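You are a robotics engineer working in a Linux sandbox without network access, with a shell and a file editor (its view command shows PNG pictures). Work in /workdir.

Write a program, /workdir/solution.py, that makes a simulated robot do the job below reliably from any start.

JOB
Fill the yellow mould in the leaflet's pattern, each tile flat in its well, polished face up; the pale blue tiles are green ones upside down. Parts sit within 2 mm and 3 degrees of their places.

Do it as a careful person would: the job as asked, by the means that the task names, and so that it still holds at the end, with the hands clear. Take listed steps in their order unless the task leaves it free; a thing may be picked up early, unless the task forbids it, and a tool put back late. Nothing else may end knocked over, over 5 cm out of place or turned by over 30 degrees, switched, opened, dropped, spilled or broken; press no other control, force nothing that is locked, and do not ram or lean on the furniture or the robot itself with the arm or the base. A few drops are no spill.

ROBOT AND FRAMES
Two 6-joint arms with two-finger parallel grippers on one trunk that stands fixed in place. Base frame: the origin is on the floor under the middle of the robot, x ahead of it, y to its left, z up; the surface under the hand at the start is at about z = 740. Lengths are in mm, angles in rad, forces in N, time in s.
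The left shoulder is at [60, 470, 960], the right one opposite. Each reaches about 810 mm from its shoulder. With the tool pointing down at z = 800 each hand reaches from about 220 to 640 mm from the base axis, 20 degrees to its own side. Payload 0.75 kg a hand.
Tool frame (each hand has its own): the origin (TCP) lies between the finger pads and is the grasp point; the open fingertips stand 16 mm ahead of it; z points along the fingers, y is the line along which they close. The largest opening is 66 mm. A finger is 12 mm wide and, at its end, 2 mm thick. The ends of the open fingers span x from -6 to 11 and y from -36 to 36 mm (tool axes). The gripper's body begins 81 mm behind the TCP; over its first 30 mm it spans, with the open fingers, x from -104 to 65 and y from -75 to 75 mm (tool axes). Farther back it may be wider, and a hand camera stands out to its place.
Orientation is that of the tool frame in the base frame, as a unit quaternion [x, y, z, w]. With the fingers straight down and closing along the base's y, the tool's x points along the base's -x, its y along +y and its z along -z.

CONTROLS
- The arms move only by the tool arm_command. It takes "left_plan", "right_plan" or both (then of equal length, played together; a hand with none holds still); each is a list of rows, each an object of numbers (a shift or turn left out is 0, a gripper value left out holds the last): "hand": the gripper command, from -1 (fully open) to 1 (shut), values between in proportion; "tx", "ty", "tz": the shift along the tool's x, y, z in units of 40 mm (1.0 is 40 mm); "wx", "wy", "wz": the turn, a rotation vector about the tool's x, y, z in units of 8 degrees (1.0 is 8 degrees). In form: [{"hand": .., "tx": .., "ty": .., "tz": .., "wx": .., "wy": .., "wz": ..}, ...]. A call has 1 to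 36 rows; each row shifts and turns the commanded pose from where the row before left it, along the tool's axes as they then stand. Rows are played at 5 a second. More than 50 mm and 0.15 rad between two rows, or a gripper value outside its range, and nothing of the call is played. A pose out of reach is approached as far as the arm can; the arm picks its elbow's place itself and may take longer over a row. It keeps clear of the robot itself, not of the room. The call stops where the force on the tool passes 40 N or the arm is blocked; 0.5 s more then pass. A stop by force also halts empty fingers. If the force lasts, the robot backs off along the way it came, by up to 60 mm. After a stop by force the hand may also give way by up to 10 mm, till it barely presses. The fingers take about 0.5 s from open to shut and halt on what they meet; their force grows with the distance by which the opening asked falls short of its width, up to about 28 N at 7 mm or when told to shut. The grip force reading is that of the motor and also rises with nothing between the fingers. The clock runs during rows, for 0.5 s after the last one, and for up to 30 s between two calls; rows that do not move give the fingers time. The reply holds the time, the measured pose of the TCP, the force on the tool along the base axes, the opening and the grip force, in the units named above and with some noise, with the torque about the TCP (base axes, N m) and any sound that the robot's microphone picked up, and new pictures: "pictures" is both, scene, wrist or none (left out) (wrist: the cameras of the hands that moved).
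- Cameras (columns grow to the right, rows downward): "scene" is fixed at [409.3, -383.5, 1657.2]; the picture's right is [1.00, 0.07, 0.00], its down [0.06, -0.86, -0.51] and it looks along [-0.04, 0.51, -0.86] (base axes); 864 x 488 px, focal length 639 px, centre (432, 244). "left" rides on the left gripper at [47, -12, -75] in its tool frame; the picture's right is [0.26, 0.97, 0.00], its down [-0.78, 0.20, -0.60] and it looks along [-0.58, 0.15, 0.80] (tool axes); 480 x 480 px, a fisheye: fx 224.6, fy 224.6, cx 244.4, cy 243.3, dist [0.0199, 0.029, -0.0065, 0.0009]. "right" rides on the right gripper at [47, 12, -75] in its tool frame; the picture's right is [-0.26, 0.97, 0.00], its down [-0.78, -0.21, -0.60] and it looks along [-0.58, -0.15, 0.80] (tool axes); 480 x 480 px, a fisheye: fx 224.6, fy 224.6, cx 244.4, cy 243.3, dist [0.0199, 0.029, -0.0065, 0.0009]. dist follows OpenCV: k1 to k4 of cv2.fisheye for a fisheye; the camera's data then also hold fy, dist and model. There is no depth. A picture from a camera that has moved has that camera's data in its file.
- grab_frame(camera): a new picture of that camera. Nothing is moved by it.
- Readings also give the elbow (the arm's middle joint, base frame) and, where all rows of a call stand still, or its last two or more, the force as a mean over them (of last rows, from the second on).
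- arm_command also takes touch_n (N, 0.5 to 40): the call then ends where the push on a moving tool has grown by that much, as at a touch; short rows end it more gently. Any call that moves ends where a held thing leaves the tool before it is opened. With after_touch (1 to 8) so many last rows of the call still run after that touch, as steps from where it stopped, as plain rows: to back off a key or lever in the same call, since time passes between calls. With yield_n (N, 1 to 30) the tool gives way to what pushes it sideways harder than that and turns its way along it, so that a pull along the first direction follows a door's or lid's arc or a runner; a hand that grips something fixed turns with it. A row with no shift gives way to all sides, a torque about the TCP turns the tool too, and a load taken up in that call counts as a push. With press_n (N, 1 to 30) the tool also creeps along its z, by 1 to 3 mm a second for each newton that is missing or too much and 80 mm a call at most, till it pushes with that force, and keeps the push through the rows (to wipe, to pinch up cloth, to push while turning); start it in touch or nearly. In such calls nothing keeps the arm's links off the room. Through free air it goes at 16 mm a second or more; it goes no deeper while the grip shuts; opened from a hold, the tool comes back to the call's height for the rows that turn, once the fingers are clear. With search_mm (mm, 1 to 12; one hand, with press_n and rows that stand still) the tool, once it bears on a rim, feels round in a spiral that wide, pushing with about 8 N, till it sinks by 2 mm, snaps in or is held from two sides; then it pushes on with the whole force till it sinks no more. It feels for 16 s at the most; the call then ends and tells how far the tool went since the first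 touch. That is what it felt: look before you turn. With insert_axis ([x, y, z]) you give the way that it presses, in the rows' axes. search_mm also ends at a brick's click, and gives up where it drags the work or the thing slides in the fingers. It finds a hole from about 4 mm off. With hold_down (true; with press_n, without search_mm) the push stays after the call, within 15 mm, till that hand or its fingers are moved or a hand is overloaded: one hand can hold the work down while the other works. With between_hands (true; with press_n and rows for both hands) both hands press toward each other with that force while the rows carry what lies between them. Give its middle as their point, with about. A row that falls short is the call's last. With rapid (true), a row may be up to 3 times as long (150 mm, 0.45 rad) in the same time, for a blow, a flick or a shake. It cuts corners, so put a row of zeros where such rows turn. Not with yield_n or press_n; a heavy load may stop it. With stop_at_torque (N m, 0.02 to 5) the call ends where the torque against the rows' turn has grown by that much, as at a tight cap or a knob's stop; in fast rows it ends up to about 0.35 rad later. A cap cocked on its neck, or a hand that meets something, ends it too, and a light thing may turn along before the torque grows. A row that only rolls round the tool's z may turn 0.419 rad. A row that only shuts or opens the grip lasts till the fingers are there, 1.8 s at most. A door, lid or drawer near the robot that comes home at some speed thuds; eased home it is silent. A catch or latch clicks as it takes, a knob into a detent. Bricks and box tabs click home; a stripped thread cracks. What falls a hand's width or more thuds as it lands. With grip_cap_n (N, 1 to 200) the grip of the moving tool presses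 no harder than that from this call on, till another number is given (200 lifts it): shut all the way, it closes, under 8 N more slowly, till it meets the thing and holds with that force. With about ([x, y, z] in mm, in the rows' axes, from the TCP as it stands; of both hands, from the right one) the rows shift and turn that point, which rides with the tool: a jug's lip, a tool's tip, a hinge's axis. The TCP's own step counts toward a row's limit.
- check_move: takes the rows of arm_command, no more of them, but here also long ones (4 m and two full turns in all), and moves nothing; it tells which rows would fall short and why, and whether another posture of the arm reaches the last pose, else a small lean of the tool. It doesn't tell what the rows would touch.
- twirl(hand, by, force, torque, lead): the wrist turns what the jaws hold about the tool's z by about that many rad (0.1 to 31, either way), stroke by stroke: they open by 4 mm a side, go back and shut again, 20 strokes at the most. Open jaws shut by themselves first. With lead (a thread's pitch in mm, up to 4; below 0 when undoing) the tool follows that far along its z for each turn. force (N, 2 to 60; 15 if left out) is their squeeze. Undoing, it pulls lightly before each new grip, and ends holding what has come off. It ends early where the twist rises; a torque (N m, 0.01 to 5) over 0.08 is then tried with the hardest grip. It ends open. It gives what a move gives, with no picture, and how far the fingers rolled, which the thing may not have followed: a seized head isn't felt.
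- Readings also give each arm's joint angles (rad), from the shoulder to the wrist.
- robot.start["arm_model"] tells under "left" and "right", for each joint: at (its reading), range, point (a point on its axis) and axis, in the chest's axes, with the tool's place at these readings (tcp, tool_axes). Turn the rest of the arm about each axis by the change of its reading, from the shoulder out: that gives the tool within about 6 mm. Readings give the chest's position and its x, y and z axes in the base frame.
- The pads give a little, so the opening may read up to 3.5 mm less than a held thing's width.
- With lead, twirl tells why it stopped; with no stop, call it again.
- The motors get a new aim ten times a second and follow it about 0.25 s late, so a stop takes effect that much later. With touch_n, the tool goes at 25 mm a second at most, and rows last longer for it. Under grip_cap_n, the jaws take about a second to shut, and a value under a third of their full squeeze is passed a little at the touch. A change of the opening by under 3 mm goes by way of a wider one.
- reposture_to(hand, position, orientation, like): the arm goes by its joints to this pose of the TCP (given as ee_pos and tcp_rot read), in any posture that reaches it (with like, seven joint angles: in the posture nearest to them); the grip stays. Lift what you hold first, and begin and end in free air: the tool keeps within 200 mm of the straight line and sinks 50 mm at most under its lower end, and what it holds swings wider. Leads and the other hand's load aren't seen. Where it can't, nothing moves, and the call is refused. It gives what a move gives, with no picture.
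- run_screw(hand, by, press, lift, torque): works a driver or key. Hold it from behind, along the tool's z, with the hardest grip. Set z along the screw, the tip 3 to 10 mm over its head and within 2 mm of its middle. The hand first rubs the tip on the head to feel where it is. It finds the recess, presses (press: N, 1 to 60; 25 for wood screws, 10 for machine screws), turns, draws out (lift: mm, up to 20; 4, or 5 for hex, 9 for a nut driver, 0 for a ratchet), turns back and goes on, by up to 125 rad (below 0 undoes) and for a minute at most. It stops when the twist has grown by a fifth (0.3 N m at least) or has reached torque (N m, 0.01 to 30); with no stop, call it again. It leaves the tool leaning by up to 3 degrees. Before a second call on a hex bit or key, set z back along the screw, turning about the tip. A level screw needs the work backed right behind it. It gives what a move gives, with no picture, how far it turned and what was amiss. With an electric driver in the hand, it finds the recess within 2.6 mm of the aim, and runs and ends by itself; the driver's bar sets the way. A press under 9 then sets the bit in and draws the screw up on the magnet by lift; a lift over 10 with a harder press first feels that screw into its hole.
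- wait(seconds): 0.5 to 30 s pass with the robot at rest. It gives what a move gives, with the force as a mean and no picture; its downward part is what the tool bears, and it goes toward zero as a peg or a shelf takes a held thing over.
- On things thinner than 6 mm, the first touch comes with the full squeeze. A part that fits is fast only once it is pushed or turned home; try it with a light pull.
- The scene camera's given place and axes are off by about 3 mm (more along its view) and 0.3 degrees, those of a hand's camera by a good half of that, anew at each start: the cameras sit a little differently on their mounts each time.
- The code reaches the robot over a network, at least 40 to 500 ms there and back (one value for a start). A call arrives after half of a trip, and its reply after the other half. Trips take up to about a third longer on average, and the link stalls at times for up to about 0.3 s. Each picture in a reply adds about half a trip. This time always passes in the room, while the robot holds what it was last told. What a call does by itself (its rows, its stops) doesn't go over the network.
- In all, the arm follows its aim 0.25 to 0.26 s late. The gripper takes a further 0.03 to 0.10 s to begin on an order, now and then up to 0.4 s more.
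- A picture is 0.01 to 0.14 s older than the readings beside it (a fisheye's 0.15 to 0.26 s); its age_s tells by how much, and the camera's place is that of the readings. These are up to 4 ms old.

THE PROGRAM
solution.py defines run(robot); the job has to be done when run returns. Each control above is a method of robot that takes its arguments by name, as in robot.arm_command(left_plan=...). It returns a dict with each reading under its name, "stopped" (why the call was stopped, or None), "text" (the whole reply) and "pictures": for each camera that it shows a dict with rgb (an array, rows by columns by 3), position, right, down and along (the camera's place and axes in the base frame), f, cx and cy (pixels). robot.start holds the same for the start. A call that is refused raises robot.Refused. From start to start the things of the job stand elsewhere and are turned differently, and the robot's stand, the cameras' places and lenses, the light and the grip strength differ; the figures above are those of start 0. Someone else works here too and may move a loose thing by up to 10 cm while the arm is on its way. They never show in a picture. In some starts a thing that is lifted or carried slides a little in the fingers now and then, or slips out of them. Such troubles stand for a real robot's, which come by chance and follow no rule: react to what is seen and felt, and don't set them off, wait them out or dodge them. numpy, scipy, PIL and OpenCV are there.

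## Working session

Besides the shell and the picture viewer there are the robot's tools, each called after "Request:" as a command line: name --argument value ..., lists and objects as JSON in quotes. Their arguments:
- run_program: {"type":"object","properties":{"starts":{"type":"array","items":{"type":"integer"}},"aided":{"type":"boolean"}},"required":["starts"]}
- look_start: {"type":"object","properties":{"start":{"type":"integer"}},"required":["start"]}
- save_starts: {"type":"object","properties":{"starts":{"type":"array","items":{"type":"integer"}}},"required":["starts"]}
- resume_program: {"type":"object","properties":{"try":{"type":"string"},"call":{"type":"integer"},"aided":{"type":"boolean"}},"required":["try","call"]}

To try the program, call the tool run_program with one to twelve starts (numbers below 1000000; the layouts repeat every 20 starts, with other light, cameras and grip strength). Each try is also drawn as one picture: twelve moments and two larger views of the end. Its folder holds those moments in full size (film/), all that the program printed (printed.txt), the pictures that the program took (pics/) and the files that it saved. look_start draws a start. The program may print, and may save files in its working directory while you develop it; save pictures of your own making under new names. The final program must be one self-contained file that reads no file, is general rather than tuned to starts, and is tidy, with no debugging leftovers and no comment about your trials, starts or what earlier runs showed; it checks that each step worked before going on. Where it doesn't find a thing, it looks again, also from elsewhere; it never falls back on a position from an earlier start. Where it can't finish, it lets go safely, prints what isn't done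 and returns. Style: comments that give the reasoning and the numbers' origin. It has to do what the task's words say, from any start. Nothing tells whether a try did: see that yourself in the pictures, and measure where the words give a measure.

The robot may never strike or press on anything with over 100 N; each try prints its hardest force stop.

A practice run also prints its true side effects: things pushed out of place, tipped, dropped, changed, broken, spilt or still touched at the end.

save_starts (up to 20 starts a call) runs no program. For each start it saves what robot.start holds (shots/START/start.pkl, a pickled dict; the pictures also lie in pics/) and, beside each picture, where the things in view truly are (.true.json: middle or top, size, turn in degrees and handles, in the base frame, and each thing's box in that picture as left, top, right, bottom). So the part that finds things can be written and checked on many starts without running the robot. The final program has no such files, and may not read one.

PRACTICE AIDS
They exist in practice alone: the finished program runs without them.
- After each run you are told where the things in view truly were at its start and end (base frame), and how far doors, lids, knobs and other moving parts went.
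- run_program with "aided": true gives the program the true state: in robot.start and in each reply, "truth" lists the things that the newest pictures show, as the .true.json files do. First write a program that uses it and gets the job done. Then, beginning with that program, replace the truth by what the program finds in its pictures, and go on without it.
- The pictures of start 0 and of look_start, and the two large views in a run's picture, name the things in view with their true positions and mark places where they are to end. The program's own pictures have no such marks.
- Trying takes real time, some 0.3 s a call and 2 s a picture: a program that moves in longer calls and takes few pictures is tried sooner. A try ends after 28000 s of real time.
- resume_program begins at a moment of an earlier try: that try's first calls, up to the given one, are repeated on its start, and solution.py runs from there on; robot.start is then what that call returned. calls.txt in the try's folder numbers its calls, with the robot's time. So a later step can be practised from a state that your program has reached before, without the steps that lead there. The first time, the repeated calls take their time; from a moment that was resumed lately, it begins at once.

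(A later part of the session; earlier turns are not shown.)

```bash
cd /workdir && cat src/c_arm.py src/d_bench.py
```

```text
# ---------------------------------------------------------------- arms

# Link lengths from the arm model. Its third joint is fixed; the others are waist, shoulder,
# elbow, forearm roll, wrist pitch and wrist roll.
JOINTS = [0, 1, 3, 4, 5, 6]
UPPER_ARM = np.array([59.55, 0.0, 300.0])
FOREARM, HAND = 300.0, 199.75
DOWN = np.diag([-1.0, 1.0, -1.0, 1.0])   # fingers down, closing along y
OPEN, SHUT = -1.0, 1.0

# Measured as command minus reading: friction keeps a joint this far behind, whichever way it runs.
FRICTION = np.array([4.8, 12.2, 7.0, 1.2, 1.0, 3.0]) * 1e-3
MAX_BIAS = np.array([14.0] * 3 + [0.04] * 3)   # twice what that and the droop leave unexplained
SAG = np.array([1.5] * 3 + [0.5 * DEG] * 3)    # how much the true pose strays from place to place

MAX_STRETCH = 594.0   # leaves 12 mm of the straight arm's length for corrections
JOINT_ROOM = np.array([0.15, 0.04, 0.15, 0.15, 0.15, 0.15])   # to the ends of their ranges
# The gripper's body and the outside of its open fingers in the tool frame, from the robot's
# description; and its own platform in front of the table, measured in pictures. The robot bends
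# any move that would bring them together.
BODY = np.array(list(itertools.product((-104, 65), (-75, 75), (-81, -111))), float)
FINGERS = np.array([(x, side * y, z) for x in (-15, 15) for side in (-1, 1)
                    for y, z in np.linspace((36, 16), (75, -72), 6)])
PLATFORM_FRONT, PLATFORM_TOP = 170.0, 833.0


def clear_of_platform(T):
    x, _, z = apply(T, np.vstack([BODY, FINGERS])).T
    return np.all((x > PLATFORM_FRONT + 12) | (z > PLATFORM_TOP + 12))


def grip_for(opening):
    """The gripper's command, which runs from -1 at 66.2 mm to 1 when shut."""
    return 1 - opening / 33.1


class Arm:
    """One arm with its camera. Poses are true ones: the reading plus what pictures have shown."""

    def __init__(self, robot, name):
        self.robot, self.name = robot, name
        model = robot.start["arm_model"][name]
        self.shoulder = np.add(model["point"][1], robot.start["chest position"])
        self.side = np.sign(self.shoulder[1])
        self.sign = np.where([1, 0, 0, 1, 0, 1], np.sign(model["axis"][0][2]), 1)
        self.limits = np.array(model["range"])[JOINTS]
        self.fixes, self.model, self.latest = [], None, None
        self.held = self.grasp = None      # the tile in the fingers, and its pose in the tool frame
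        self.grip = OPEN
        self.read(robot.start)
        self.bias = None                   # the shift and turn that the command lately had to add
        self.aim = None                    # the command: six joint angles and such a bias
        self.restart()
        pic = Picture(robot.start["pictures"][name])
        tool = pose(orthonormal(model["tool_axes"]), self.reading[:3, 3])
        self.mount, _ = fit_mount(pic, inv(tool) @ pic.T, self.opening)
        self.table = pic.table

    def read(self, reply):
        self.reply = reply
        self.q = self.sign * np.array(reply[self.name + "_joint angles"])[JOINTS]
        self.reading = pose(Rotation.from_quat(reply[self.name + "_tcp_rot"]).as_matrix(),
                            reply[self.name + "_ee_pos"])
        self.opening = reply[self.name + "_gripper_width"]

    @property
    def grips(self):
        """Whether a tile is between the pads, which give by up to 3.5 mm."""
        return 44 < self.opening < 50

    def forward(self, q):
        """The tool's pose at these joint angles, and its change with each of them."""
        links = (0 * UP, UPPER_ARM, FOREARM * UP, 0 * UP, 0 * UP, HAND * UP)
        R, p, axes, points = np.eye(3), self.shoulder, [], []
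        for angle, axis, link in zip(q, np.eye(3)[[2, 1, 1, 2, 1, 2]], links):
            axes.append(R @ axis)
            points.append(p)
            R = R @ rot(axis * angle)
            p = p + R @ link
        return pose(R, p), np.c_[np.cross(axes, p - np.array(points)), axes].T

    def stretch(self, T):
        """Distance from the shoulder to the wrist; 606 mm is the straight arm."""
        return np.linalg.norm(T[:3, 3] - HAND * T[:3, 2] - self.shoulder)

    def drawn_in(self, T, margin):
        """T moved toward the shoulder as far as it takes to keep this margin of reach."""
        while self.stretch(T) > MAX_STRETCH - margin:
            T = shift(*5 * unit(self.shoulder[:2] - T[:2, 3]), 0) @ T
        return T

    def solutions(self, T):
        """The joint angles for a pose, with the wrist bent one way and the other."""
        wrist = T[:3, 3] - HAND * T[:3, 2] - self.shoulder
        upper, crank = np.linalg.norm(UPPER_ARM), np.arctan2(UPPER_ARM[0], UPPER_ARM[2])
        cosine = (wrist @ wrist - upper ** 2 - FOREARM ** 2) / (2 * upper * FOREARM)
        bend = np.arccos(np.clip(cosine, -1, 0.995))
        waist = np.arctan2(wrist[1], wrist[0])
        lift = np.arctan2(np.hypot(*wrist[:2]), wrist[2]) - crank - np.arctan2(
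            FOREARM * np.sin(bend), upper + FOREARM * np.cos(bend))
        M = rot((0, -lift - crank - bend, 0)) @ rot(-UP * waist) @ T[:3, :3]
        return [np.array([waist, lift, crank + bend, np.arctan2(s * M[1, 2], s * M[0, 2]),
                          s * np.arccos(np.clip(M[2, 2], -1, 1)),
                          np.arctan2(s * M[2, 1], -s * M[2, 0])]) for s in (1, -1)]

    def inverse(self, T, near):
        return min((near + wrap(q - near) for q in self.solutions(T)),
                   key=lambda q: abs(q - near).sum())

    def room(self, q):
        """How far each joint is from the nearer end of its range."""
        return np.minimum(q - self.limits[:, 0], self.limits[:, 1] - q)

    # The true pose differs from the reading by offsets in the joints and in the tool's mounting,
    # and by some sag. A Gaussian process over the fixes that pictures gave predicts it.

    def offset_terms(self, q):
        T, J = self.forward(q)
        tool = np.kron(np.eye(2), T[:3, :3]) * ([3.0] * 3 + [2.5 * DEG] * 3)
        return np.c_[J * 0.8 * DEG, tool]

    @staticmethod
    def likeness(a, b):
        return np.exp(-((a - b) ** 2 * (3, 3, 3, 1, 1, 0.3)).sum(-1))

    def note_fix(self, T, noise):
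        """Takes in a true pose of the tool, whose six parts are known to within noise."""
        offset = difference(T, self.reading)
        self.fixes = [fix for fix in self.fixes
                      if self.likeness(fix[0], self.q) < 0.95 or np.any(fix[3] < noise)]
        self.fixes.append((self.q, self.offset_terms(self.q), offset, noise))
        qs, terms, offsets, noises = (np.array(part) for part in zip(*self.fixes))
        terms = np.vstack(terms)
        K = terms @ terms.T + np.kron(self.likeness(qs[:, None], qs), np.diag(SAG ** 2))
        weights = np.linalg.solve(K + np.diag(noises.ravel() ** 2), offsets.ravel())
        self.model = qs, weights.reshape(-1, 6) * SAG ** 2, terms.T @ weights
        self.latest = self.q, np.zeros(6)
        self.latest = self.q, offset - self.offset(self.q)   # near this fix, it holds exactly

    def offset(self, q):
        if not self.fixes:
            return np.zeros(6)
        qs, sags, sizes = self.model
        return (self.offset_terms(q) @ sizes + self.likeness(qs, q) @ sags
                + self.likeness(self.latest[0], q) * self.latest[1])

    @property
    def pose(self):
        return moved(self.reading, self.offset(self.q))

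    def joints_for(self, T, near):
        """The joint readings at which the tool truly has this pose."""
        for _ in range(2):
            near = self.inverse(moved(T, -self.offset(near)), near)
        return near

    def play(self, aims, grip=None, still=2):
        """Takes the command through these aims, in rows under the 50 mm and 0.15 rad allowed."""
        rows, last = [], self.aim
        self.grip = self.grip if grip is None else grip
        for aim in aims:
            for n in itertools.count(1):
                stops = np.linspace(last, aim, n + 1)
                poses = [moved(self.forward(stop[:6])[0], stop[6:]) for stop in stops]
                steps = [np.r_[S[:3, 3] / 40, rotvec(S[:3, :3]) / (8 * DEG)]
                         for S in (inv(A) @ B for A, B in zip(poses, poses[1:]))]
                if all(np.linalg.norm(s[:3]) < 1.2 and np.linalg.norm(s[3:]) < 1.05 for s in steps):
                    break
            rows += steps
            last = aim
        rows = [dict(zip(("tx", "ty", "tz", "wx", "wy", "wz"), map(float, step)), hand=self.grip)
                for step in rows + [np.zeros(6)] * still]
        for first in range(0, len(rows), 36):
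            self.read(self.robot.arm_command(**{self.name + "_plan": rows[first:first + 36]}))
            if self.reply["stopped"]:
                self.restart()
                raise Trouble(self.reply["stopped"])
        self.aim = last

    def restart(self):
        """After a move that the robot cut short or bent, the arm hangs from its new command."""
        self.bias = np.zeros(6)
        self.aim = np.r_[self.q + self.droop(self.q), self.bias]

    @staticmethod
    def droop(q):
        """What the command has to add for the arm's weight: measured per mm of level reach."""
        elbow = UPPER_ARM[2] * np.sin(q[1]) + UPPER_ARM[0] * np.cos(q[1])
        forearm = FOREARM * np.sin(q[1] + q[2])
        return -1e-3 * np.array([0, 0.066 * elbow + 0.022 * forearm, 0.03 * forearm, 0, 0, 0])

    def follow(self, path, grip=None, learn=0.3):
        """Takes the joints along a path, commanding ahead of it by their friction and droop."""
        runs = np.diff([self.q] + path, axis=0)
        ways = np.sign(runs) * (abs(runs) > 0.0012)      # a joint that is there isn't driven on
        self.play([np.r_[q + self.droop(q) + way * FRICTION, self.bias]
                   for q, way in zip(path, ways)], grip)
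        self.bias = np.clip(self.bias + learn * self.short_of(path[-1]), -MAX_BIAS, MAX_BIAS)

    def short_of(self, q):
        return difference(self.forward(q)[0], self.forward(self.q)[0])

    def step(self, T, grip=None):
        """A short, straight move."""
        self.follow([self.joints_for(T, self.q)], grip)

    def settle(self, T, within, axes, tries=4):
        """Steps to T until it is within so many mm along these three axes, and so many degrees."""
        if np.hypot(*difference(T, self.pose)[:3] @ axes[:, :2]) > 15:
            for stop in (self.pose, T):      # over what lies between, not through it
                self.step(shift(*20 * axes[:, 2]) @ stop)
        stalls = 0
        for _ in range(tries):
            before = self.pose
            self.step(T)
            miss, went = difference(T, self.pose), difference(self.pose, before)
            if np.all(np.r_[abs(miss[:3] @ axes), np.linalg.norm(miss[3:]) / DEG] < within):
                break
            stalls += np.linalg.norm(miss[:3]) > 5 and np.linalg.norm(went[:3]) < 1
            if stalls == 2:
                raise Trouble("something is in the hand's way")

    def reaches(self, T):
        """Whether the arm gets from where it is to this near pose, if only just."""
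        return (self.stretch(T) < MAX_STRETCH + 25
                and self.room(self.joints_for(T, self.q)).min() > 0)

    def posture(self, T):
        """The joint angles that give this true pose with room to spare, or None."""
        if self.stretch(T) > MAX_STRETCH + 25 or apply(T, BODY)[:, 2].min() < RAIL_TOP + 20:
            return None
        q = wrap(self.joints_for(T, self.solutions(T)[0]))
        read = self.forward(q)[0]
        roomy = np.all(self.room(q) > JOINT_ROOM) and q[4] > 0.25   # a straight wrist swings wildly
        clear = clear_of_platform(T) and clear_of_platform(read)
        return q if roomy and clear and self.stretch(read) < MAX_STRETCH else None

    def effort(self, *poses):
        """A measure of how awkward these poses are; infinite if one is out of reach."""
        postures = [self.posture(T) for T in poses]
        if any(q is None for q in postures):
            return np.inf
        # Low over the table the shoulder's range ends the reach: 0.1 rad of it are worth 20 mm,
        # by which a thing may turn out to lie off its place on the map.
        return max(abs(q[5]) + abs(q[3]) + 5 * max(0, 0.9 - q[2])
                   + 300 * max(0, JOINT_ROOM[1] + 0.1 - self.room(q)[1]) for q in postures)

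    def travel(self, T, height, grip=None):
        """Up to the height, across in a straight line while the joints turn evenly, and down."""
        start, goal = self.pose, self.posture(T)
        if goal is None:
            raise Trouble("out of reach")
        first = self.joints_for(raised(start, max(0, height - start[2, 3])), self.q)
        final = self.joints_for(raised(T, max(0, height - T[2, 3])), goal)
        a, b = self.forward(first)[0][:3, 3], self.forward(final)[0][:3, 3]
        n = int(max(np.linalg.norm(b - a) / 42, abs(final - first).max() / 0.12)) + 1
        path = [first] if start[2, 3] < height - 2 else []
        for share in np.linspace(0, 1, n + 1)[1:]:
            q = first + share * (final - first)
            for _ in range(4):      # waist, shoulder and elbow bring the tool onto the line
                now, J = self.forward(q)
                miss = a + share * (b - a) - now[:3, 3]
                J = J[:3, :3]
                q[:3] += np.linalg.solve(J.T @ J + 900 * np.eye(3), J.T @ miss)
            path.append(q)
        path += [goal] if T[2, 3] < height - 2 else []
        self.follow(path, grip, 0.6)
        for _ in range(2):
            if np.any(abs(self.short_of(goal)) > 1.3 * MAX_BIAS):     # the robot has bent the move
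                self.restart()
                self.follow([goal])

    def look(self):
        pic = Picture(self.robot.grab_frame(camera=self.name)["pictures"][self.name])
        pic.T, pic.table = self.pose @ self.mount, self.table
        pic.hide_gripper(self.mount, self.opening)
        return pic


# ---------------------------------------------------------------- what lies on the table

WORK_MIDDLE, WORK_REACH = (450.0, 100.0), (270.0, 600.0)   # the part of the table that is searched
VIEW_HEIGHT = 950.0     # from here a hand camera shows a whole rack between the open fingers
CARRY_HEIGHT = 808.0    # a carried tile clears those on the racks by 20 mm
STRAY = 170.0           # no tile gets farther than this from the racks and the mould
WELLS = [(i, j) for i in (3, 2, 1, 0) for j in range(4)]   # the leaflet's order: far row first


def doubts(sideways, height, tilt, yaw):
    """How far the six parts of a pose may be off; given in mm and degrees."""
    return np.array([sideways, sideways, height, tilt * DEG, tilt * DEG, yaw * DEG])


def quality(shares, least=3):
    """One number for a fit: 1 if all edges were found, 0 if too few of them are in sight."""
    seen = ~np.isnan(shares)
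    if seen.sum() < least or not (seen[::2].any() and seen[1::2].any()):
        return 0.0
    found = np.sort(shares[seen])
    worst = found[int(len(found) > 4)]     # of many edges, one may be unclear
    return (found.mean() + worst) / 2 - 0.1 * (len(found) < 4)


def rating(pic, thing, shares, least, tiles):
    """The quality of a fit, allowing for what pictures of this kind of thing show badly."""
    score = quality(shares, least)
    if thing.colour == "shaded":   # behind one side stands the other, equally dark hand
        worst = np.argmin(np.nan_to_num(shares[:4], nan=-1))
        faint, shares[worst] = np.nan_to_num(shares[worst]), np.nan
        return 0.77 * quality(shares, least) + 0.23 * faint
    if thing.kind == "mould":      # a blurred picture doesn't show the ribs' tops
        shares[4:6] = np.nan
        score = max(score, quality(shares, least) - 0.2)
        # Its edges also fit a whole well off. A dropped tile may explain one odd well.
        return score - max(0.3 * len(wrong_wells(pic, thing, tiles)) - 0.2, 0)
    return score


def over_rails(rack, P, margin):
    """Which of these points are over one of the rack's two pairs of rails, or this near to it."""
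    x, y, _ = apply(inv(rack.T), P).T
    return (abs(x) < RAILS[0] + margin) & (abs(abs(y) - RACK_ROW) < RAILS[1] + margin)


def note_face(pic, tile):
    """A pale face may be the lamp's glare: it gets the colour that it shows in good light."""
    if tile.colour in ("blue", "cream") and tilt_of(tile.T) < 35 * DEG:
        tile.colour = next((colour for colour in ("green", "red", "cream")
                            if face_share(pic, tile, [colour]) > 0.5), tile.colour)


class Bench:
    """The two arms and the map of the table, which every picture brings up to date."""

    def __init__(self, robot):
        self.robot = robot
        self.arms = self.left, self.right = Arm(robot, "left"), Arm(robot, "right")
        self.mould, self.racks, self.loose = None, [], []
        self.charted = []     # things whose place the fixed camera gave, and that still lie there
        self.parked = set()

    def empty_wells(self):
        return [well for well in WELLS if well not in self.mould.filled]

    def other(self, arm):
        return self.right if arm is self.left else self.left

    def park(self, arm):
        """Draws a hand back to its own side, where the other arm can't meet it."""
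        if arm not in self.parked:
            arm.travel(shift(290, 440 * arm.side, 900) @ DOWN, 900)
            self.parked.add(arm)

    def go(self, arm, T, grip=None):
        """Takes one hand to a pose over the table, with the other one out of its way."""
        self.park(self.other(arm))
        self.parked.discard(arm)
        arm.travel(T, CARRY_HEIGHT, grip)

    def view(self, arm, x, y, height=VIEW_HEIGHT):
        """Looks down on this spot, or toward it from as near as the arm gets."""
        self.go(arm, arm.drawn_in(shift(x - 15, y, height) @ DOWN, 25), None if arm.held else OPEN)
        pic = self.look(arm)
        if not arm.fixes:
            pic.balance()
            arm.table = pic.table
        return pic

    def look(self, arm):
        pic = arm.look()
        if arm.held:
            self.check_held(arm, pic)
        return pic

    def match(self, pic, thing, doubt, reach=0, enough=0.5):
        """Finds the thing in the picture, up to reach mm from where it was. Returns the quality.

        The thing stays where it was unless that is more than enough.
        """
        before, guesses = thing.T, [thing.T]
        tiles = [tile.T for tile in self.loose if tile is not thing]
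        if reach:
            # Where the two hands meet, their readings disagree by up to 25 mm, also in depth.
            depths = range(-24, 37, 12) if thing.colour == "shaded" else [0]
            hits = [hit for depth in depths
                    for hit in find(pic, thing.colour, before @ shift(0, 0, depth), reach, 0.4)[:4]]
            hits.sort(key=lambda hit: distance(hit[1], before) / 400 - hit[0])
            guesses = [T for _, T in hits[:4]] + guesses
        searches = [(5, 3, 2, 1.5, 1.5), (10, 7, 4, 2.5, 1.5, 1.5)]
        searches += [(24, 18, 12, 7, 4, 2.5, 1.5, 1.5)] * (thing.kind == "mould")
        best, least = (0, before), 3 if thing.kind == "tile" or reach > 30 else 2
        for guess in guesses:
            for reaches in searches:
                thing.T = guess
                score = rating(pic, thing, fit(pic, thing, doubt, tiles, reaches), least, tiles)
                score -= thing.kind == "mould" and distance(thing.T, before) > reach + 12
                if score > best[0] and (thing.kind != "tile" or not reach or
                                        face_share(pic, thing, LOOKS[thing.colour]) > 0.3):
                    best = score, thing.T
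                if best[0] > 0.93:
                    break
            if best[0] > (0.85 if thing.colour == "shaded" else 0.6):   # its depth is in doubt
                break
        thing.T = best[1] if best[0] > enough else before
        if best[0] > enough:
            note_face(pic, thing)
        return best[0]

    def sight(self, arm, thing, reach=0, pic=None):
        """Measures the thing, and the tile in the hand, with the hand's camera.

        As the thing's height and level are known, the picture also corrects those of the hand.
        """
        pic = pic or self.look(arm)
        before = thing.T
        if thing.level is None:
            doubt = doubts(6, 6, 4, 4) if reach else doubts(2, 2, 1.5, 2)
        else:
            doubt = doubts(6, 3, 0.8 if arm.fixes else 4, 4) if reach else doubts(2, 1.5, 0.4, 1.5)
        if self.match(pic, thing, doubt, reach) <= 0.5:
            if thing.colour == "cream":
                pic.table = pic.table * SHADOW
            # Someone may have moved it by 10 cm; that far off, a tile could be another one.
            # Just where it was expected, three of four edges will do.
            if (self.match(pic, thing, doubt, reach + (10 if thing.kind == "tile" else 110)) <= 0.5
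                    and self.match(pic, thing, doubt, 4, enough=0.33) <= 0.33):
                raise Trouble(f"the {thing.kind} isn't seen")
        if thing.level is not None:
            true = flat(*thing.T[:2, 3], thing.level, yaw_of(thing.T))
            noise = doubts(500, 1, 1, 90) if thing.kind == "tile" else doubts(500, 0.5, 0.3, 90)
            if thing in self.charted and distance(thing.T, before) < 30:
                true, noise = before, doubts(3, 0.5, 0.3, 0.7)
            pic.T = true @ inv(thing.T) @ pic.T
            thing.T = true
            arm.note_fix(pic.T @ inv(arm.mount), noise)
        if arm.held:
            arm.held.T = arm.pose @ arm.grasp
        return pic

    def check_held(self, arm, pic):
        """Measures how the tile sits in the fingers, where it may have slid."""
        tile = arm.held
        tile.T = arm.pose @ arm.grasp
        if not arm.grips:
            raise Trouble("the tile has left the fingers")
        # What lies behind the tile changes and can mislead, so the grasp stands while it fits.
        if quality(fit(pic, tile, doubts(0.1, 0.1, 0.1, 0.1), [], (1.5,))) < 0.7:
            little, much = doubts(1.5, 1.5, 1.5, 1), doubts(5, 5, 8, 5)
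            if all(self.match(pic, tile, doubt, reach) <= 0.5
                   for doubt, reach in ((little, 0), (much, 0), (much, 20))):
                raise Trouble("the tile in the fingers isn't seen")
        arm.grasp = inv(arm.pose) @ tile.T
        note_face(pic, tile)
        pic.hide(tile)

    def chart(self, pic):
        """Looks for those of the mould and the racks that haven't been found yet."""
        for kind, wanted in (("mould", 1), ("rack", 2)):
            known = self.racks if kind == "rack" else [self.mould] * (self.mould is not None)
            if len(known) == wanted:
                continue
            middle = flat(*WORK_MIDDLE, TABLE + HALF[kind][2], 0)
            for _, T in find(pic, kind, middle, WORK_REACH, 0.45)[:3]:
                thing = Thing(kind, T)
                doubt = doubts(8, 0, 0, 3) if pic.dist is None else doubts(12, 10, 4, 4)
                if (len(known) < wanted and all(distance(T, k.T) > 200 for k in known)
                        and np.nansum(fit(pic, thing, doubt, [])[:4]) > 2.2):
                    thing.T = flat(*thing.T[:2, 3], thing.level, yaw_of(thing.T))
                    known.append(thing)
                    self.mould = thing if kind == "mould" else self.mould
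                    self.charted += [thing] * (pic.dist is None)

    def first_map(self):
        """Finds the mould and the racks; with the hands' cameras if the fixed one fails to."""
        pic = Picture(self.robot.start["pictures"]["scene"])
        pic.balance()
        self.chart(pic)
        for x, y in itertools.product((450, 330), (130, 420, -130)):
            if self.mould and len(self.racks) == 2:
                break
            self.chart(self.view(self.left if y > 0 else self.right, x, y, 1000))
        if not self.mould:
            raise Trouble("the mould isn't found")

    def read_pattern(self):
        """The colour for each well, once two drawings or two views of the leaflet agree."""
        places = np.array([(430, 0), (430, 100), (430, -100), (380, 200), (380, -200), (480, 0)])
        places = places + (0, self.mould.T[1, 3])      # it stands somewhere behind the mould
        views = itertools.chain(
            (Picture(data) for data in self.robot.start["pictures"].values()),
            (self.view(self.left if y > 0 else self.right, x, y, 1000) for x, y in places))
        votes = Counter()
        for pic in views:
            votes.update(read_leaflet(pic))
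            for pattern, count in votes.items():
                if count >= votes.total() - count + 2:
                    return {(3 - k // 4, 3 - k % 4): colour for k, colour in enumerate(pattern)}
        raise Trouble("the leaflet can't be read")

    def support(self, T):
        """The height of the middle of a tile that lies flat here, or None if it can't lie flat."""
        corners = apply(T, [(x, y, 0) for x in (-22, 22) for y in (-22, 22)])
        if any(over_rails(rack, T[:3, 3], -3) for rack in self.racks):
            return RAIL_TOP + 4
        if all(thing.outside(corners).min() > 0 for thing in self.racks + [self.mould]):
            return TABLE + 4
        return None

    def filled_like(self, colour):
        return [well for well, tile in self.mould.filled.items()
                if LOOKS[tile.colour] == LOOKS[colour]]

    def is_seated(self, pic, tile, clear):
        """Whether a find is really a seated tile of its colour; if unclear, parts of several."""
        eye, grid = pic.T[:3, 3], np.argwhere(np.ones((5, 5))) * 10 - 20
        rays = apply(tile.T, np.c_[grid, np.full(25, 4)]) - eye
        behind = apply(inv(self.mould.T), eye + rays * (WELL_FLOOR + 8 - eye[2]) / rays[:, 2:])
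        alike = [np.all(behind[:, :2] // PITCH + 2 == well, axis=1).mean()
                 for well in self.filled_like(tile.colour)]
        return (max(alike, default=0) if clear else sum(alike)) > 0.75

    def scan(self, pic, x, y, reach=230):
        """The tiles outside the wells that this picture shows around a spot, with scores."""
        eye, found = pic.T[:3, 3], []

        def at(T, height):
            return pose(T[:3, :3], eye + (height - eye[2]) / (T[2, 3] - eye[2]) * (T[:3, 3] - eye))

        # Where shaded cream is looked for, patches of well-lit table match as well, by up to 0.8.
        for colour, light, least in (("red", 1, 0.55), ("blue", 1, 0.55), ("cream", 1, 0.55),
                                     ("cream", SHADOW, 0.85)):
            rest = copy.copy(pic)      # seated tiles of this colour would mask one lying on them
            rest.usable, rest.table = pic.usable.copy(), pic.table * light
            for well in self.filled_like(colour):
                rest.hide(Thing(colour, placed(self.mould, well)))
            for score, T in find(rest, colour, flat(x, y, RAIL_TOP, 0), reach, least)[:12]:
                levels = [h for h in (RAIL_TOP + 4, TABLE + 4) if self.support(at(T, h)) == h]
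                tile = Thing(colour, at(T, levels[0] if levels else RIB_TOP + 6))
                tile.level = levels[0] if levels else None
                near = min(thing.outside(tile.T[:3, 3]) for thing in self.racks + [self.mould])
                if near > STRAY or self.is_seated(pic, tile, True):
                    continue
                doubt = doubts(3, 0.3, 0.3, 4) if levels else doubts(4, 5, 8, 6)
                fitted = self.match(pic, tile, doubt)
                # On a rack nothing else has a tile's colour; elsewhere the edges have to agree.
                if (score + fitted > (0.75 if tile.level == RAIL_TOP + 4 else 1.35)
                        and not self.is_seated(pic, tile, fitted > 0.9)):
                    found.append((score + fitted, tile))
        return found

    def survey(self, everywhere):
        """Looks the table over from above, from more places as long as tiles are missing."""
        wanted = len(self.empty_wells()) - sum(bool(arm.held) for arm in self.arms)
        spots = [(thing, thing.T[:2, 3]) for thing in [self.mould] + self.racks]
        usual = len(spots)
        spots += [(self.mould, self.mould.T[:2, 3] + way) for way in ((40, 50), (-40, -50))]
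        spots += [(None, xy) for xy in itertools.product((330, 560), (-300, -60, 180, 420, 620))]
        self.loose, found = [], []
        for k, (thing, (x, y)) in enumerate(spots):
            if k >= usual and len(self.loose) >= wanted and not everywhere:
                break
            arm = self.left if y > 0 or thing is self.mould else self.right
            pic = self.view(arm, x, y)
            if thing:
                self.sight(arm, thing, 60, pic)
            # What lies on the mould can be told from what lies in it only from straight above.
            found += [(score, tile) for score, tile in self.scan(pic, x, y)
                      if thing is self.mould or self.mould.outside(tile.T[:3, 3]) > 10]
            self.loose = []
            for score, tile in sorted(found, key=lambda hit: -hit[0]):
                if all(distance(tile.T, known.T) > 30 for known in self.loose):
                    self.loose.append(tile)
        self.charted = []
```

```bash
cd /workdir && head -c 29000 src/e_job.py
```

```text
# ---------------------------------------------------------------- handling the tiles

GRIP_DEPTH = 4.5    # of the fingertips below a tile's top: they don't fit between seated tiles
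HOVER = 30.0        # above a tile, for the picture that the grasp is aimed by
PICK_OPENINGS = (64.0, 56.0)           # the narrow one fits where something lies close by
RELEASE_OPENING = 59.0
LEANS = np.arange(-45, 36, 5) * DEG    # a leaning hand reaches farther,
LEANING = (LEANS / DEG) ** 2 / 25      # but grips less surely and sees less; in units of effort
REGRIP = 20.0                          # what it costs in these units to put a tile down on the way

# A well has 0.75 mm of play, about what the arm scatters by. So the tile goes in tilted, with
# its lowest corner toward the wells that are still empty: that corner dips into the well well
# clear of its walls and is then pushed up to them, and the tile drops flat when it is let go.
LOW = np.array([-1.0, 1.0])
LOW_CORNER = np.r_[24 * LOW, -4.0]
TILT = turn(*np.cross(UP, unit(np.r_[LOW, 0])) * 9 * DEG)
MAX_DEPTH = 7.5       # deeper fingertips land on the ribs before that corner is in
EASY_REACH = 600.0    # from the shoulder, for a hand that needn't lean
EASY_NEAR = 300.0     # the least x at which the hand clears the platform however it is turned
RUN_UP = 8.0          # between the fingers and the mould's rim as they go down to push it
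MAX_SETBACKS = 8      # for one well


def grasp_pose(T, side, lean, above=0.0):
    """The tool's pose for gripping a tile at T; a leaning fingertip has one corner lower."""
    depth = GRIP_DEPTH - 2.5 * abs(np.sin(lean)) - above
    return (T @ shift(0, 0, 4 - depth) @ turn(0, 0, side * np.pi / 2) @ DOWN
            @ turn(0, lean, 0) @ shift(*-TIP))


def entry(mould, well, sideways, height):
    """The tilted tile with its low corner so far toward the well's corner, and over the ribs."""
    corner = np.r_[LOW * (24 + np.asarray(sideways)), RIB_TOP + height - WELL_FLOOR - 4]
    return placed(mould, well) @ shift(*corner) @ TILT @ shift(*-LOW_CORNER)


def grip_depth(arm):
    """How far below the held tile's top the fingertips reach."""
    return 4 - apply(inv(arm.grasp), TIP + [(-TIP_HALF, 0, 0), (TIP_HALF, 0, 0)])[:, 2].min()


def holding(arm, tip=0.0):
    """The tool's pose in the frame of the place where it is to put its tile.

    If the hand is tipped about the line on which its fingers close, the tile stands on one edge.
    """
    tool = inv(arm.grasp)
    return shift(0, 0, 24 * abs(np.sin(tip))) @ turn(*tip * tool[:3, 1]) @ tool


def best_quarter(arm, T, above, tip=0.0):
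    """(effort, turn): the easiest of the four turns in which the held tile can come to T."""
    hold, turns = holding(arm, tip), [turn(0, 0, k * np.pi / 2) for k in range(4)]
    return min(((arm.effort(T @ Q @ hold, raised(T @ Q @ hold, above)), Q) for Q in turns),
               key=lambda option: option[0])


class Job(Bench):
    def __init__(self, robot):
        super().__init__(robot)
        self.pattern = {}
        self.x_range = None      # of the racks and the mould: so far, the table is free to use
        self.home = None         # where the mould lay when the robot first touched it
        # What has been tried for the present well, so that the next try goes another way.
        self.failures, self.handovers = [], Counter()

    def failed_near(self, G, angle=np.pi):
        return sum(distance(G, F) < 20 and abs(wrap(yaw_of(G) - yaw_of(F), np.pi)) < angle
                   for F in self.failures)

    def obstacles(self, P, tile):
        """The height of what the map has at these points beside a tile, or within 4 mm of them."""
        seated = [Thing("green", placed(self.mould, well)) for well in self.mould.filled]
        near = [other for other in seated + self.loose if 0 < distance(other.T, tile.T) < 80]
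        heights = [(thing.outside(P) < 4) * thing.corners()[:, 2].max()
                   for thing in self.racks + [self.mould] + near]
        heights += [over_rails(rack, P, 4) * RAIL_TOP for rack in self.racks]
        return np.maximum(np.max(heights, axis=0), TABLE)

    def best_side(self, arm, T, lean, tile=None):
        """(effort, side) of the easiest grasp at T; of a tile, one where the fingers have room.

        Sides count quarter turns. A far tile may be taken askew, so that the hand leans straight
        toward the shoulder; the fingers turn it square as they shut.
        """
        tips = TIP + [(x, y, 0) for x in (-TIP_HALF, TIP_HALF) for y in (-35, -27, 27, 35)]
        skews = (0, -0.2, 0.2) if tile and lean < -30 * DEG else (0,)
        options = []
        for side, skew in itertools.product(range(4), skews):
            G = grasp_pose(T, side + skew, lean)
            effort = arm.effort(G, grasp_pose(T, side + skew, lean, HOVER))
            if tile and effort < np.inf:
                P = apply(G, tips)
                effort += 8 * max(0, (self.obstacles(P, tile) - P[:, 2]).max())
                effort += 15 * self.failed_near(G, 45 * DEG) + 50 * abs(skew)
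            options.append((effort, side + skew))
        return min(options)

    def efforts(self, arm, T, tile=None):
        """For each of the leans, the effort with which this arm holds a tile at T."""
        return np.array([self.best_side(arm, T, lean, tile)[0] for lean in LEANS])

    def placing(self, well):
        """For each arm, its efforts at this well. The tile's tilt suits the left arm."""
        target = entry(self.mould, well, 0, 0)
        return {arm: self.efforts(arm, target) + 8 * (arm is self.right) for arm in self.arms}

    def best_arm(self, placing):
        return min(self.arms, key=lambda arm: (LEANING + placing[arm]).min())

    def grip(self, arm, tile, side, lean):
        """From over a tile just sighted, guides the open fingers down beside it and shuts them."""
        for attempt in range(6):      # the height has to be closest: it decides the grip's depth
            miss = inv(grasp_pose(tile.T, side, lean)) @ arm.pose
            along, across, high = turn(0, lean, 0)[:3, :3] @ (apply(miss, TIP) - TIP)
            turned = np.linalg.norm(rotvec(miss[:3, :3])) / DEG
            slack = max(1, attempt / 2)    # a finger may have come to rest on something
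            if abs(high) < slack and abs(across) < 2.5 and abs(along) < 3.5 and turned < 2 * slack:
                break
            if np.hypot(along, across) > 12 or turned > 8 or high > HOVER + 12:
                if arm.posture(grasp_pose(tile.T, side, lean)) is None:
                    raise Trouble("the tile isn't where it can be gripped so")
                arm.step(grasp_pose(tile.T, side, lean, HOVER))
                self.sight(arm, tile, 15)
            else:
                arm.settle(grasp_pose(tile.T, side, lean), (2, 2, 0.7, 1.5), tile.T[:3, :3])
                self.sight(arm, tile)
        else:
            raise Trouble("the fingers don't get to the tile")
        arm.play([arm.aim], SHUT, still=0)
        if not arm.grips:
            raise Trouble("the grip missed the tile")
        # Shutting centres the tile between the fingers and squares it with them.
        grasp = inv(arm.pose) @ tile.T
        across = max(itertools.chain(grasp[:3, :2].T, -grasp[:3, :2].T), key=lambda axis: axis[1])
        normal = grasp[:3, 2]
        arm.grasp = pose(rot(normal * (np.cross(across, (0, 1, 0)) @ normal)) @ grasp[:3, :3],
                         grasp[:3, 3] * (1, 0, 1))
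        arm.held = tile

    def pick(self, arm, tile, lean):
        """Takes a loose tile and lifts it clear."""
        side = self.best_side(arm, tile.T, lean, tile)[1]
        G = grasp_pose(tile.T, side, lean)
        opening = PICK_OPENINGS[self.failed_near(G, 45 * DEG) % 2]
        self.failures.append(G)     # unless it ends in the well
        self.go(arm, grasp_pose(tile.T, side, lean, HOVER), grip_for(opening))
        self.sight(arm, tile, 30)
        if arm.posture(grasp_pose(tile.T, side, lean)) is None:
            return      # it lies off its place on the map, and that calls for another plan
        self.grip(arm, tile, side, lean)
        self.loose.remove(tile)
        tile.level = None
        arm.step(raised(arm.pose, 25))

    def let_go(self, arm, away):
        arm.held = None
        arm.play([arm.aim], grip_for(RELEASE_OPENING), still=1)
        arm.step(shift(*away) @ arm.pose)

    def carry(self, arm, T, above, tip=0.0):
        """Brings the tile over the pose T, turned by the quarter turns that suit the arm best."""
        arm.grasp = arm.grasp @ inv(best_quarter(arm, T, above, tip)[1])
        self.go(arm, raised(T @ holding(arm, tip), above))

    def check_face(self, arm):
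        """Finds out afresh which face of a green tile in the fingers is up."""
        arm.held.colour = "blue"
        self.look(arm)
        if arm.held.colour == "blue":       # tipped a little, a face no longer mirrors the lamp
            arm.step(min((arm.pose @ turn(tip, 0, 0) for tip in (-0.3, 0.3)), key=arm.stretch))
            self.look(arm)

    def insert(self, arm, well):
        """Puts the held tile into this well, unless it turns out to show another colour."""
        tile, mould = arm.held, self.mould

        def move(sideways, height, within, tries=3):
            goal = entry(mould, well, sideways, height) @ holding(arm)
            if not arm.reaches(goal):
                raise Trouble("the well is out of reach")
            arm.settle(goal, within, mould.T[:3, :3], tries)

        def state(reach=0):
            """Where the low corner is, as entry counts it, and by what angle the tile is askew."""
            self.sight(arm, mould, reach)
            if grip_depth(arm) > MAX_DEPTH + 0.5:
                raise Trouble("the tile has slid up between the fingers")
            T = inv(placed(mould, well)) @ tile.T
            corner = apply(T, LOW_CORNER)
            return (corner[:2] * LOW - 24, corner[2] + WELL_FLOOR + 4 - RIB_TOP,
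                    abs(yaw_of(T @ inv(TILT))) / DEG)

        self.carry(arm, entry(mould, well, -2, 0), 70)    # high enough to see most of the mould
        if tile.colour == "green":
            self.check_face(arm)
        off = np.linalg.norm(state(30)[0])
        if tile.colour != self.pattern[well]:
            return
        if off > 15:
            move(-2, 30, (3, 3, 3, 2))
            state(10)
        self.note_home()      # each tile pushes the mould along by a millimetre or two
        # The low corner starts 3 mm from both walls, dips as far below the ribs' tops, and is then
        # aimed a little past the walls, so that it ends against them.
        move(-2.3, 12, 0, 1)
        pushes = 0
        for _ in range(8):
            move(-2.3, 3.5, (1.5, 1.5, 1.8, 0.6))
            sideways, height, askew = state()
            if abs(sideways + 2.3).max() > 2.0 or height > 7 or askew > 1.0:
                continue
            move(-2.0, -2.8, (9, 9, 1.0, 9))
            for _ in range(2):
                move(1.5, -3.3, (1.3, 1.3, 1.2, 9))
                sideways, height, askew = state()
                # The walls stop the corner at 0.75; one that is farther or higher rides on a rib.
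                if height > -1.4 or sideways.max() > 1.8 or askew > 1.6:
                    break
                # A gap that outlasts pushes is the picture's error: the mould merely slides along.
                if sideways.min() > -1.0 - 0.7 * pushes:
                    self.let_go(arm, 25 * UP)
                    return self.seat(arm, tile, well)
                pushes += 1
            arm.step(raised(arm.pose, 3.5 - height))
        raise Trouble("the tile doesn't go into its well")

    def stands_out(self, arm, well):
        """For the mould's x and y: whether the tile in this well may rest on a rib that way.

        The camera looks from the side of the low corner, which is in, across the tile.
        """
        mould, T = self.mould, arm.pose
        side = np.sign(mould.T[:3, :2] @ LOW @ T[:3, 1])
        ray, eye = T[:3, :3] @ (-0.05, -0.3 * side, 1), apply(T, arm.mount[:3, 3])
        spot = apply(placed(mould, well), 4 * UP)
        T = arm.drawn_in(shift(*spot - eye + ray * (eye - spot)[2] / ray[2]) @ T, -5)
        if clear_of_platform(T):
            arm.step(T)
        pic, tile = self.sight(arm, mould, 10), mould.filled[well]
        tile.T = placed(mould, well)
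        if face_share(pic, tile, ["mould"]) > 0.15:
            raise Trouble("the tile isn't in its well")
        sides = sides_in_place(pic, tile.T)
        return np.fmin(sides[:2], sides[2:]) != 1

    def straddle(self, well, axis, height, way=(0, 0)):
        """Lowers open fingers to this height on both sides of a well, along the mould's x or y.

        Returns the arm that did, or None if neither gets there and on along the way.
        """
        def goal(side, lean, above=0.0):
            lowest = WELL_FLOOR + 8 - GRIP_DEPTH - (TIP_HALF - 2.5) * abs(np.sin(lean))
            return grasp_pose(placed(self.mould, well), side, lean, height - lowest + above)

        def cost(arm, side, lean):
            G = goal(side, lean)
            effort = arm.effort(G, raised(G, 25), shift(*way, 0) @ G)
            return effort + 8 * abs(lean) + (arm is self.right)

        options = itertools.product(self.arms, (1 - axis, 3 - axis), LEANS)
        arm, side, lean = min(options, key=lambda option: cost(*option))
        if cost(arm, side, lean) == np.inf:
            return None
        self.go(arm, goal(side, lean, 70), OPEN)
        self.sight(arm, self.mould, 30)
        above = 10
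        for _ in range(6):
            arm.settle(goal(side, lean, above), (1, 1, 0.6, 0.7), np.eye(3))
            self.sight(arm, self.mould)
            miss = difference(arm.pose, goal(side, lean))
            if np.all(abs(miss) < doubts(1.3, 0.7, 0.8, 0.8)):
                break
            above = 10 * (np.hypot(*miss[:2]) > 5)
        if np.any(abs(miss) > doubts(3, 2, 2, 2)):
            raise Trouble("the fingers don't get to the well")
        return arm

    def pinch(self, arm, opening):
        """Closes the fingers this far. The robot may report that what they met has given way."""
        with suppress(Trouble):
            arm.play([arm.aim], grip_for(opening))

    def seat(self, arm, tile, well):
        """Checks that the tile lies in its well, and nudges it in if it doesn't.

        The fingers close just above the seated tiles: they push what stands out toward the
        well's middle, and pass over it once it has dropped. With no arm given, they do so at once.
        """
        self.mould.filled[well] = tile
        self.mould.doubtful.add(well)
        try:
            out = self.stands_out(arm, well) if arm else np.ones(2, bool)
            for _ in range(2):
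                if not out.any():
                    break
                for axis in np.argsort(~out):
                    if nudging := self.straddle(well, axis, WELL_FLOOR + 8 + 1.2):
                        arm = nudging
                        self.pinch(arm, 45)
                        self.let_go(arm, 25 * UP)
                if arm is None:
                    raise Trouble("the well is out of reach")
                out = self.stands_out(arm, well)
        except Trouble:
            del self.mould.filled[well]
            raise
        if not out.any():
            self.mould.doubtful.remove(well)
        self.failures, self.handovers = [], Counter()

    def may_slide(self, way, gap):
        """Whether the mould can go this way and keep this gap to what lies around it."""
        corners = self.mould.corners()[[0, 2, 6, 4], :2]
        rim = np.vstack([np.linspace(a, b, 12) for a, b in zip(corners, np.roll(corners, 1, 0))])
        P = np.vstack([rim + share * way for share in (0.3, 0.6, 1)])
        return all(thing.outside(P).min() > gap for thing in self.racks + self.loose)

    def slide(self, arm, way):
        """Moves the hand along the table in short steps, each of which corrects its height."""
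        start, steps = arm.pose, int(np.hypot(*way) / 25) + 1
        for share in np.linspace(0, 1, steps + 1)[1:]:
            arm.step(shift(*share * way, 0) @ start)

    def shift_mould(self):
        """Slides the mould if its empty wells are too far or too near for a steady hand."""
        mould, before = self.mould, self.mould.T
        wells = np.array([placed(mould, well)[:2, 3] for well in self.empty_wells()])

        def strain(way):      # the tile's tilt suits the left arm
            far = np.min([np.linalg.norm(wells + way - arm.shoulder[:2], axis=1)
                          + 35 * (arm is self.right) for arm in self.arms], axis=0).max()
            return max(far - EASY_REACH, 2 * (EASY_NEAR - (wells + way)[:, 0].min()), 0)

        def free(way):
            x = mould.corners()[:, 0] + way[0]
            on_table = self.x_range[0] - 12 < x.min() and x.max() < self.x_range[1] + 17
            return on_table and self.may_slide(way, 18)

        stay = np.zeros(2)
        if strain(stay) < 60:
            return
        ways = map(np.array, itertools.product(range(-150, 41, 10), range(-80, 121, 10)))
        way = min([stay, *filter(free, ways)], key=lambda way: strain(way) + 0.1 * np.hypot(*way))
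        row = 0 if way[0] < 0 else 3      # drawn by its leading row, it follows straight
        if strain(way) > strain(stay) - 20 or any((row, j) in mould.filled for j in range(4)):
            return
        if arm := self.straddle((row, 2), 1, WELL_FLOOR + 1.3):
            if distance(mould.T, before) > 40:
                raise Trouble("the mould has been moved")
            self.note_home()
            self.pinch(arm, PITCH - 2.5)      # a light grip on the ribs beside that well
            self.slide(arm, way)
            mould.T = shift(*way, 0) @ mould.T
            self.let_go(arm, 25 * UP)
            self.sight(arm, mould, 60, self.view(arm, *mould.T[:2, 3]))

    def note_home(self):
        if self.home is None:
            self.home = self.mould.T

    def astray(self):
        """How far the mould has come from there."""
        return 0 if self.home is None else distance(self.mould.T, self.home)

    def push_home(self):
        """Pushes the full mould toward its old place, with both open fingers against its rim.

        The push aims through the mould's middle, so it doesn't turn it; and within 27 degrees of
        square to the rim, so the fingers don't slip along it. Returns whether there was a way.
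        """
        mould, before = self.mould, self.mould.T
        rest = apply(inv(before), self.home[:3, 3])[:2]
        for axis in np.argsort(-abs(rest)):
            square, along = np.eye(2)[[axis, 1 - axis]]
            length = abs(rest[axis])
            if length < 15:
                break
            heading = np.sign(rest) * square + np.clip(rest / length, -0.5, 0.5) * along
            ahead, spot = before[:2, :2] @ heading, -heading * (mould.half[0] + RUN_UP + TIP_HALF)
            tips = apply(before, [(*spot + y * along, 0) for y in (-35, 35)])
            if (not self.may_slide(length * ahead, 6)
                    or any(thing.outside(tips).min() < 15 for thing in self.racks + self.loose)):
                continue
            way = (RUN_UP + length) * ahead
            if arm := self.straddle(spot / PITCH + 1.5, 1 - axis, TABLE + 3.2, way):
                if distance(mould.T, before) > 30:
                    raise Trouble("the mould has been moved")
                self.slide(arm, way)
                mould.T = shift(*length * ahead, 0) @ mould.T
                self.slide(arm, -RUN_UP * ahead)      # rising against the rim would lift it
                self.sight(arm, mould, 60, self.view(arm, *mould.T[:2, 3]))
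                return True
        return False

    def free_spots(self, giver, taker):
        """Places where one arm may put a tile down for the other, or for itself; handiest first.

        On the table a tile needs 34 mm around it and the open fingers 36; 65 mm leave a clear view.
        """
        slots = [rack.T @ shift(x, y, RAIL_TOP + 4 - rack.T[2, 3]) for rack in self.racks
                 for x, y in SLOTS]
        spots = [(T, 0) for T in slots if all(distance(T, tile.T) > 55 for tile in self.loose)]
        xs, ys = np.arange(self.x_range[0] + 40, 520, 20), range(-300, 301, 10)   # both arms' reach
        for x, y in itertools.product(xs, ys):
            room = min(thing.outside((x, y)) for thing in self.racks + [self.mould] + self.loose)
            if room > 42:
                yaw = np.arctan2(y - taker.shoulder[1], x - taker.shoulder[0])
                spots.append((flat(x, y, TABLE + 4, wrap(yaw, np.pi / 2)), max(0, 65 - room)))

        def strain(T, tight):
            far = [np.linalg.norm(T[:2, 3] - arm.shoulder[:2]) for arm in (taker, giver)]
            return max(far[0], far[1] - 60, 450) + 2 * max(0, EASY_NEAR - T[0, 3]) + 3 * tight

        return [T for T, _ in sorted(spots, key=lambda spot: strain(*spot))]

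    def set_down(self, arm, well, planned=None):
        """Puts the held tile where it can be taken again for this well."""
        tile = arm.held
        spots = self.free_spots(arm, self.best_arm(self.placing(well)) if well else arm)
        spots = [planned] * (planned is not None) + spots
        # If no place is within reach with the tile level, it goes down tipped and falls flat.
        for tip, spot in itertools.product(sorted(np.arange(-5, 6) / 5, key=abs), spots):
            if best_quarter(arm, spot, 110, tip)[0] < np.inf:
                break
        else:
            raise Trouble("there is no free place for the tile")
        beside = min(self.racks + [self.mould], key=lambda thing: thing.outside(spot[:3, 3]))
        place = inv(beside.T) @ spot
        self.carry(arm, spot, 110, tip)
        with suppress(Trouble):     # a tile that can't be measured has to be put down all the same
            self.sight(arm, beside, 20)
        if not arm.grips:
            raise Trouble("the tile has left the fingers")
        spot = beside.T @ place
        arm.step(raised(spot, 15) @ holding(arm, tip))
        with suppress(Trouble):     # it may touch down early
            arm.settle(raised(spot, 0.3) @ holding(arm, tip), (3, 3, 1, 2), np.eye(3))
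        self.let_go(arm, 30 * UP)
        tile.T, tile.level = spot, spot[2, 3]
        self.loose.append(tile)

    def hand_over(self, giver, well):
        """Turns the held tile over: the other hand takes it from below, across the first grip."""
        tile, taker = giver.held, self.other(giver)
        lean = LEANS[np.argmin(LEANING + np.minimum(self.placing(well)[taker], 2 * REGRIP))]
        over = turn(np.pi, 0, 0)
        # The hands meet midway between the arms, high enough to be level over the work.
        facing = shift(400, 0, 910) @ turn(-giver.side * np.pi / 2, 0, 0)
        across = int(abs(giver.grasp[1, 1]) > 0.7)
        options = []
        for roll, side in itertools.product(np.arange(8) * np.pi / 4, (across, across + 2)):
            T = facing @ turn(0, 0, roll)
            G = grasp_pose(T @ over, side, lean)
            effort = giver.effort(T @ inv(giver.grasp))
            effort += taker.effort(G, grasp_pose(T @ over, side, lean, 120))
            effort += 3 * G[0, 0]      # a camera that looks toward the wall sees the tile best
            options.append((effort + 2 * self.handovers[roll, side], roll, side))
        effort, roll, side = min(options)
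        if effort == np.inf:
            raise Trouble("the tile can't be handed over")
        self.handovers[roll, side] += 1
        self.park(taker)
        self.parked.clear()
        giver.travel(facing @ turn(0, 0, roll) @ inv(giver.grasp), 910)
        self.look(giver)
        turned = Thing("shaded", tile.T @ over)
        turned.level = None
        taker.travel(grasp_pose(turned.T, side, lean, 110), 910, grip_for(66))
        taker.step(grasp_pose(turned.T, side, lean, 55))
        self.sight(taker, turned, 40)
        self.grip(taker, turned, side, lean)
        turned.colour = "green"    # this is checked before it goes in
        self.let_go(giver, 60 * tile.T[:3, 2])
        taker.step(shift(*60 * turned.T[:3, 2]) @ taker.pose)

    def plan(self, well):
        """The way to this well: (tile, arm, lean, where to put it down for a new grip or None).

        The tiles are shared out among all empty wells of the colour, so that each stays with a
        well that its arm reaches.
        """
        colour = self.pattern[well]
        placings = [self.placing(w) for w in self.empty_wells() if self.pattern[w] == colour]
        tiles = [tile for tile in self.loose if LOOKS[tile.colour] == LOOKS[colour]]

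        @functools.cache
        def relays(giver, taker):
            return [(T, self.efforts(giver, T), self.efforts(taker, T))
                    for T in self.free_spots(giver, taker)[:3]]

        def ways(tile, picking, placing):
            taker = self.best_arm(placing)
            for arm in self.arms:
                if tile.colour == "blue":
                    after = np.minimum(placing[self.other(arm)], 2 * REGRIP) + LEANING
                    yield picking[arm] + after.min(), arm, None
                    continue
                yield picking[arm] + placing[arm], arm, None
                for T, giving, taking in relays(arm, taker):
                    after = REGRIP + LEANING + taking + placing[taker]
                    yield picking[arm] - LEANING / 2 + giving + after.min(), arm, T

        costs, plans = np.zeros((len(tiles), len(placings))), []
        for tile, row in zip(tiles, costs):
            picking = {arm: LEANING + self.efforts(arm, tile.T, tile) for arm in self.arms}
            best = [min(ways(tile, picking, placing), key=lambda way: way[0].min())
                    for placing in placings]
            row[:] = [min(cost.min(), 1e3) for cost, _, _ in best]
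            cost, arm, spot = best[0]
            plans.append((tile, arm, LEANS[cost.argmin()], spot) if row[0] < 1e3 else None)
            if plans[-1]:
                # This well comes first. A tile that has dropped is in the way, so it goes first.
                row[0] += 50 * self.failed_near(tile.T) - 100 * (tile.level != RAIL_TOP + 4) - 1e4
        if not any(plans):
            raise Trouble(f"no {colour} tile can be brought to the next well")
        rows, columns = linear_sum_assignment(costs)
        return plans[rows[columns.argmin()]]

    def fill(self, well):
        """Makes the next move toward filling this well."""
        colour, spot = self.pattern[well], None
        if not any(arm.held for arm in self.arms):
            home = placed(self.mould, well)
            for tile in self.loose:      # one that lies all but in the well needs only a nudge
                askew = abs(wrap(yaw_of(tile.T) - yaw_of(home), np.pi / 2))
                if (tile.colour == colour and distance(tile.T, home) < 7 and askew < 8 * DEG
                        and not self.failed_near(home)):
                    self.failures.append(home)
                    self.loose.remove(tile)
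                    return self.seat(None, tile, well)
            self.shift_mould()
            tile, arm, lean, spot = self.plan(well)
            self.pick(arm, tile, lean)
        arm = self.left if self.left.held else self.right
        if not arm.held:
            return
        if arm.held.colour == "blue":
            self.hand_over(arm, well)
        elif (arm.held.colour == colour and spot is None and grip_depth(arm) < MAX_DEPTH and
              best_quarter(arm, entry(self.mould, well, 0, 0), 70)[0] < np.inf):
            self.insert(arm, well)
        else:
            self.set_down(arm, well, spot)

    def back_off(self):
        """Opens the empty hands, and draws the working ones back along their fingers."""
        for arm in self.arms:
            if not arm.grips:
                arm.held = None
            if not arm.held:
                arm.play([arm.aim], OPEN)
            if arm not in self.parked:
                arm.step(arm.pose @ shift(0, 0, -30))

    def recover(self, well, setbacks):
        """Looks at things afresh. Every other time, a tile that can be measured stays in hand."""
        self.back_off()
        for arm in self.arms:
            if arm.held:
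                with suppress(Trouble):
                    self.sight(arm, self.mould, 60, self.view(arm, *self.mould.T[:2, 3]))
                    if setbacks % 2:
                        return
                if not arm.grips:
                    raise Trouble("the tile has left the fingers")
                self.set_down(arm, well)
        self.survey(everywhere=setbacks == MAX_SETBACKS // 2)   # a false find may hide a lost tile

    def check_all(self):
        """A last look at the whole mould: a well that shows another colour counts as empty."""
        for well in sorted(self.mould.doubt
```

```bash
cd /workdir && tail -c +29001 src/e_job.py
```

```text
ful):
            self.seat(None, self.mould.filled[well], well)
        pic = self.sight(self.left, self.mould, 60, self.view(self.left, *self.mould.T[:2, 3]))
        for well, tile in list(self.mould.filled.items()):
            tile.T = placed(self.mould, well)
            wrong = [name for name in ("mould", "red", "green") if name != tile.colour]
            if face_share(pic, tile, wrong) > 0.5:
                del self.mould.filled[well]
                raise Trouble("a well doesn't show its tile")

    def finish(self):
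        self.check_all()
        for _ in range(4):
            if self.astray() < 33 or not self.push_home():     # 50 mm would count as out of place
                break

    def work(self):
        """Fills well after well, and looks afresh after each setback."""
        self.first_map()
        xs = np.concatenate([thing.corners()[:, 0] for thing in self.racks + [self.mould]])
        self.x_range = xs.min(), xs.max()
        self.pattern = self.read_pattern()
        moves, setbacks, unsure = Counter(), Counter(), True
        while True:
            well = next(iter(self.empty_wells()), None)
            moves[well] += 1
            try:
                if unsure:
                    self.recover(well, setbacks[well])
                    unsure = False
                if well is None:
                    return self.finish()
                if moves[well] > 4 * MAX_SETBACKS:
                    raise Trouble("the tile doesn't get to its well")
                self.fill(well)
            except (Trouble, self.robot.Refused) as trouble:
                print(f"Setback: {trouble}")
                setbacks[well] += 1
                unsure = True
                if setbacks[well] > MAX_SETBACKS:
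                    raise

    def withdraw(self):
        """Leaves the hands empty and clear of the work."""
        with suppress(Trouble, self.robot.Refused):
            self.back_off()
        for arm in sorted(self.arms, key=lambda arm: not arm.held):
            with suppress(Trouble, self.robot.Refused):
                if arm.held:
                    self.set_down(arm, None)
            with suppress(Trouble, self.robot.Refused):
                self.park(arm)


def named(wells):
    return ", ".join(f"{4 - i}/{4 - j}" for i, j in wells) + " (row/column from the far left)"


def run(robot):
    job = Job(robot)
    try:
        job.work()
    except (Trouble, robot.Refused) as trouble:
        empty = job.empty_wells() if job.mould else WELLS
        print(f"Not done: {trouble}. Still to fill: {named(empty) if empty else 'none'}")
    if job.mould and job.mould.doubtful:
        print(f"A tile may not lie flat in: {named(sorted(job.mould.doubtful))}")
    if job.astray() > 45:
        print(f"The mould is left {job.astray():.0f} mm from its place.")
    job.withdraw()
```

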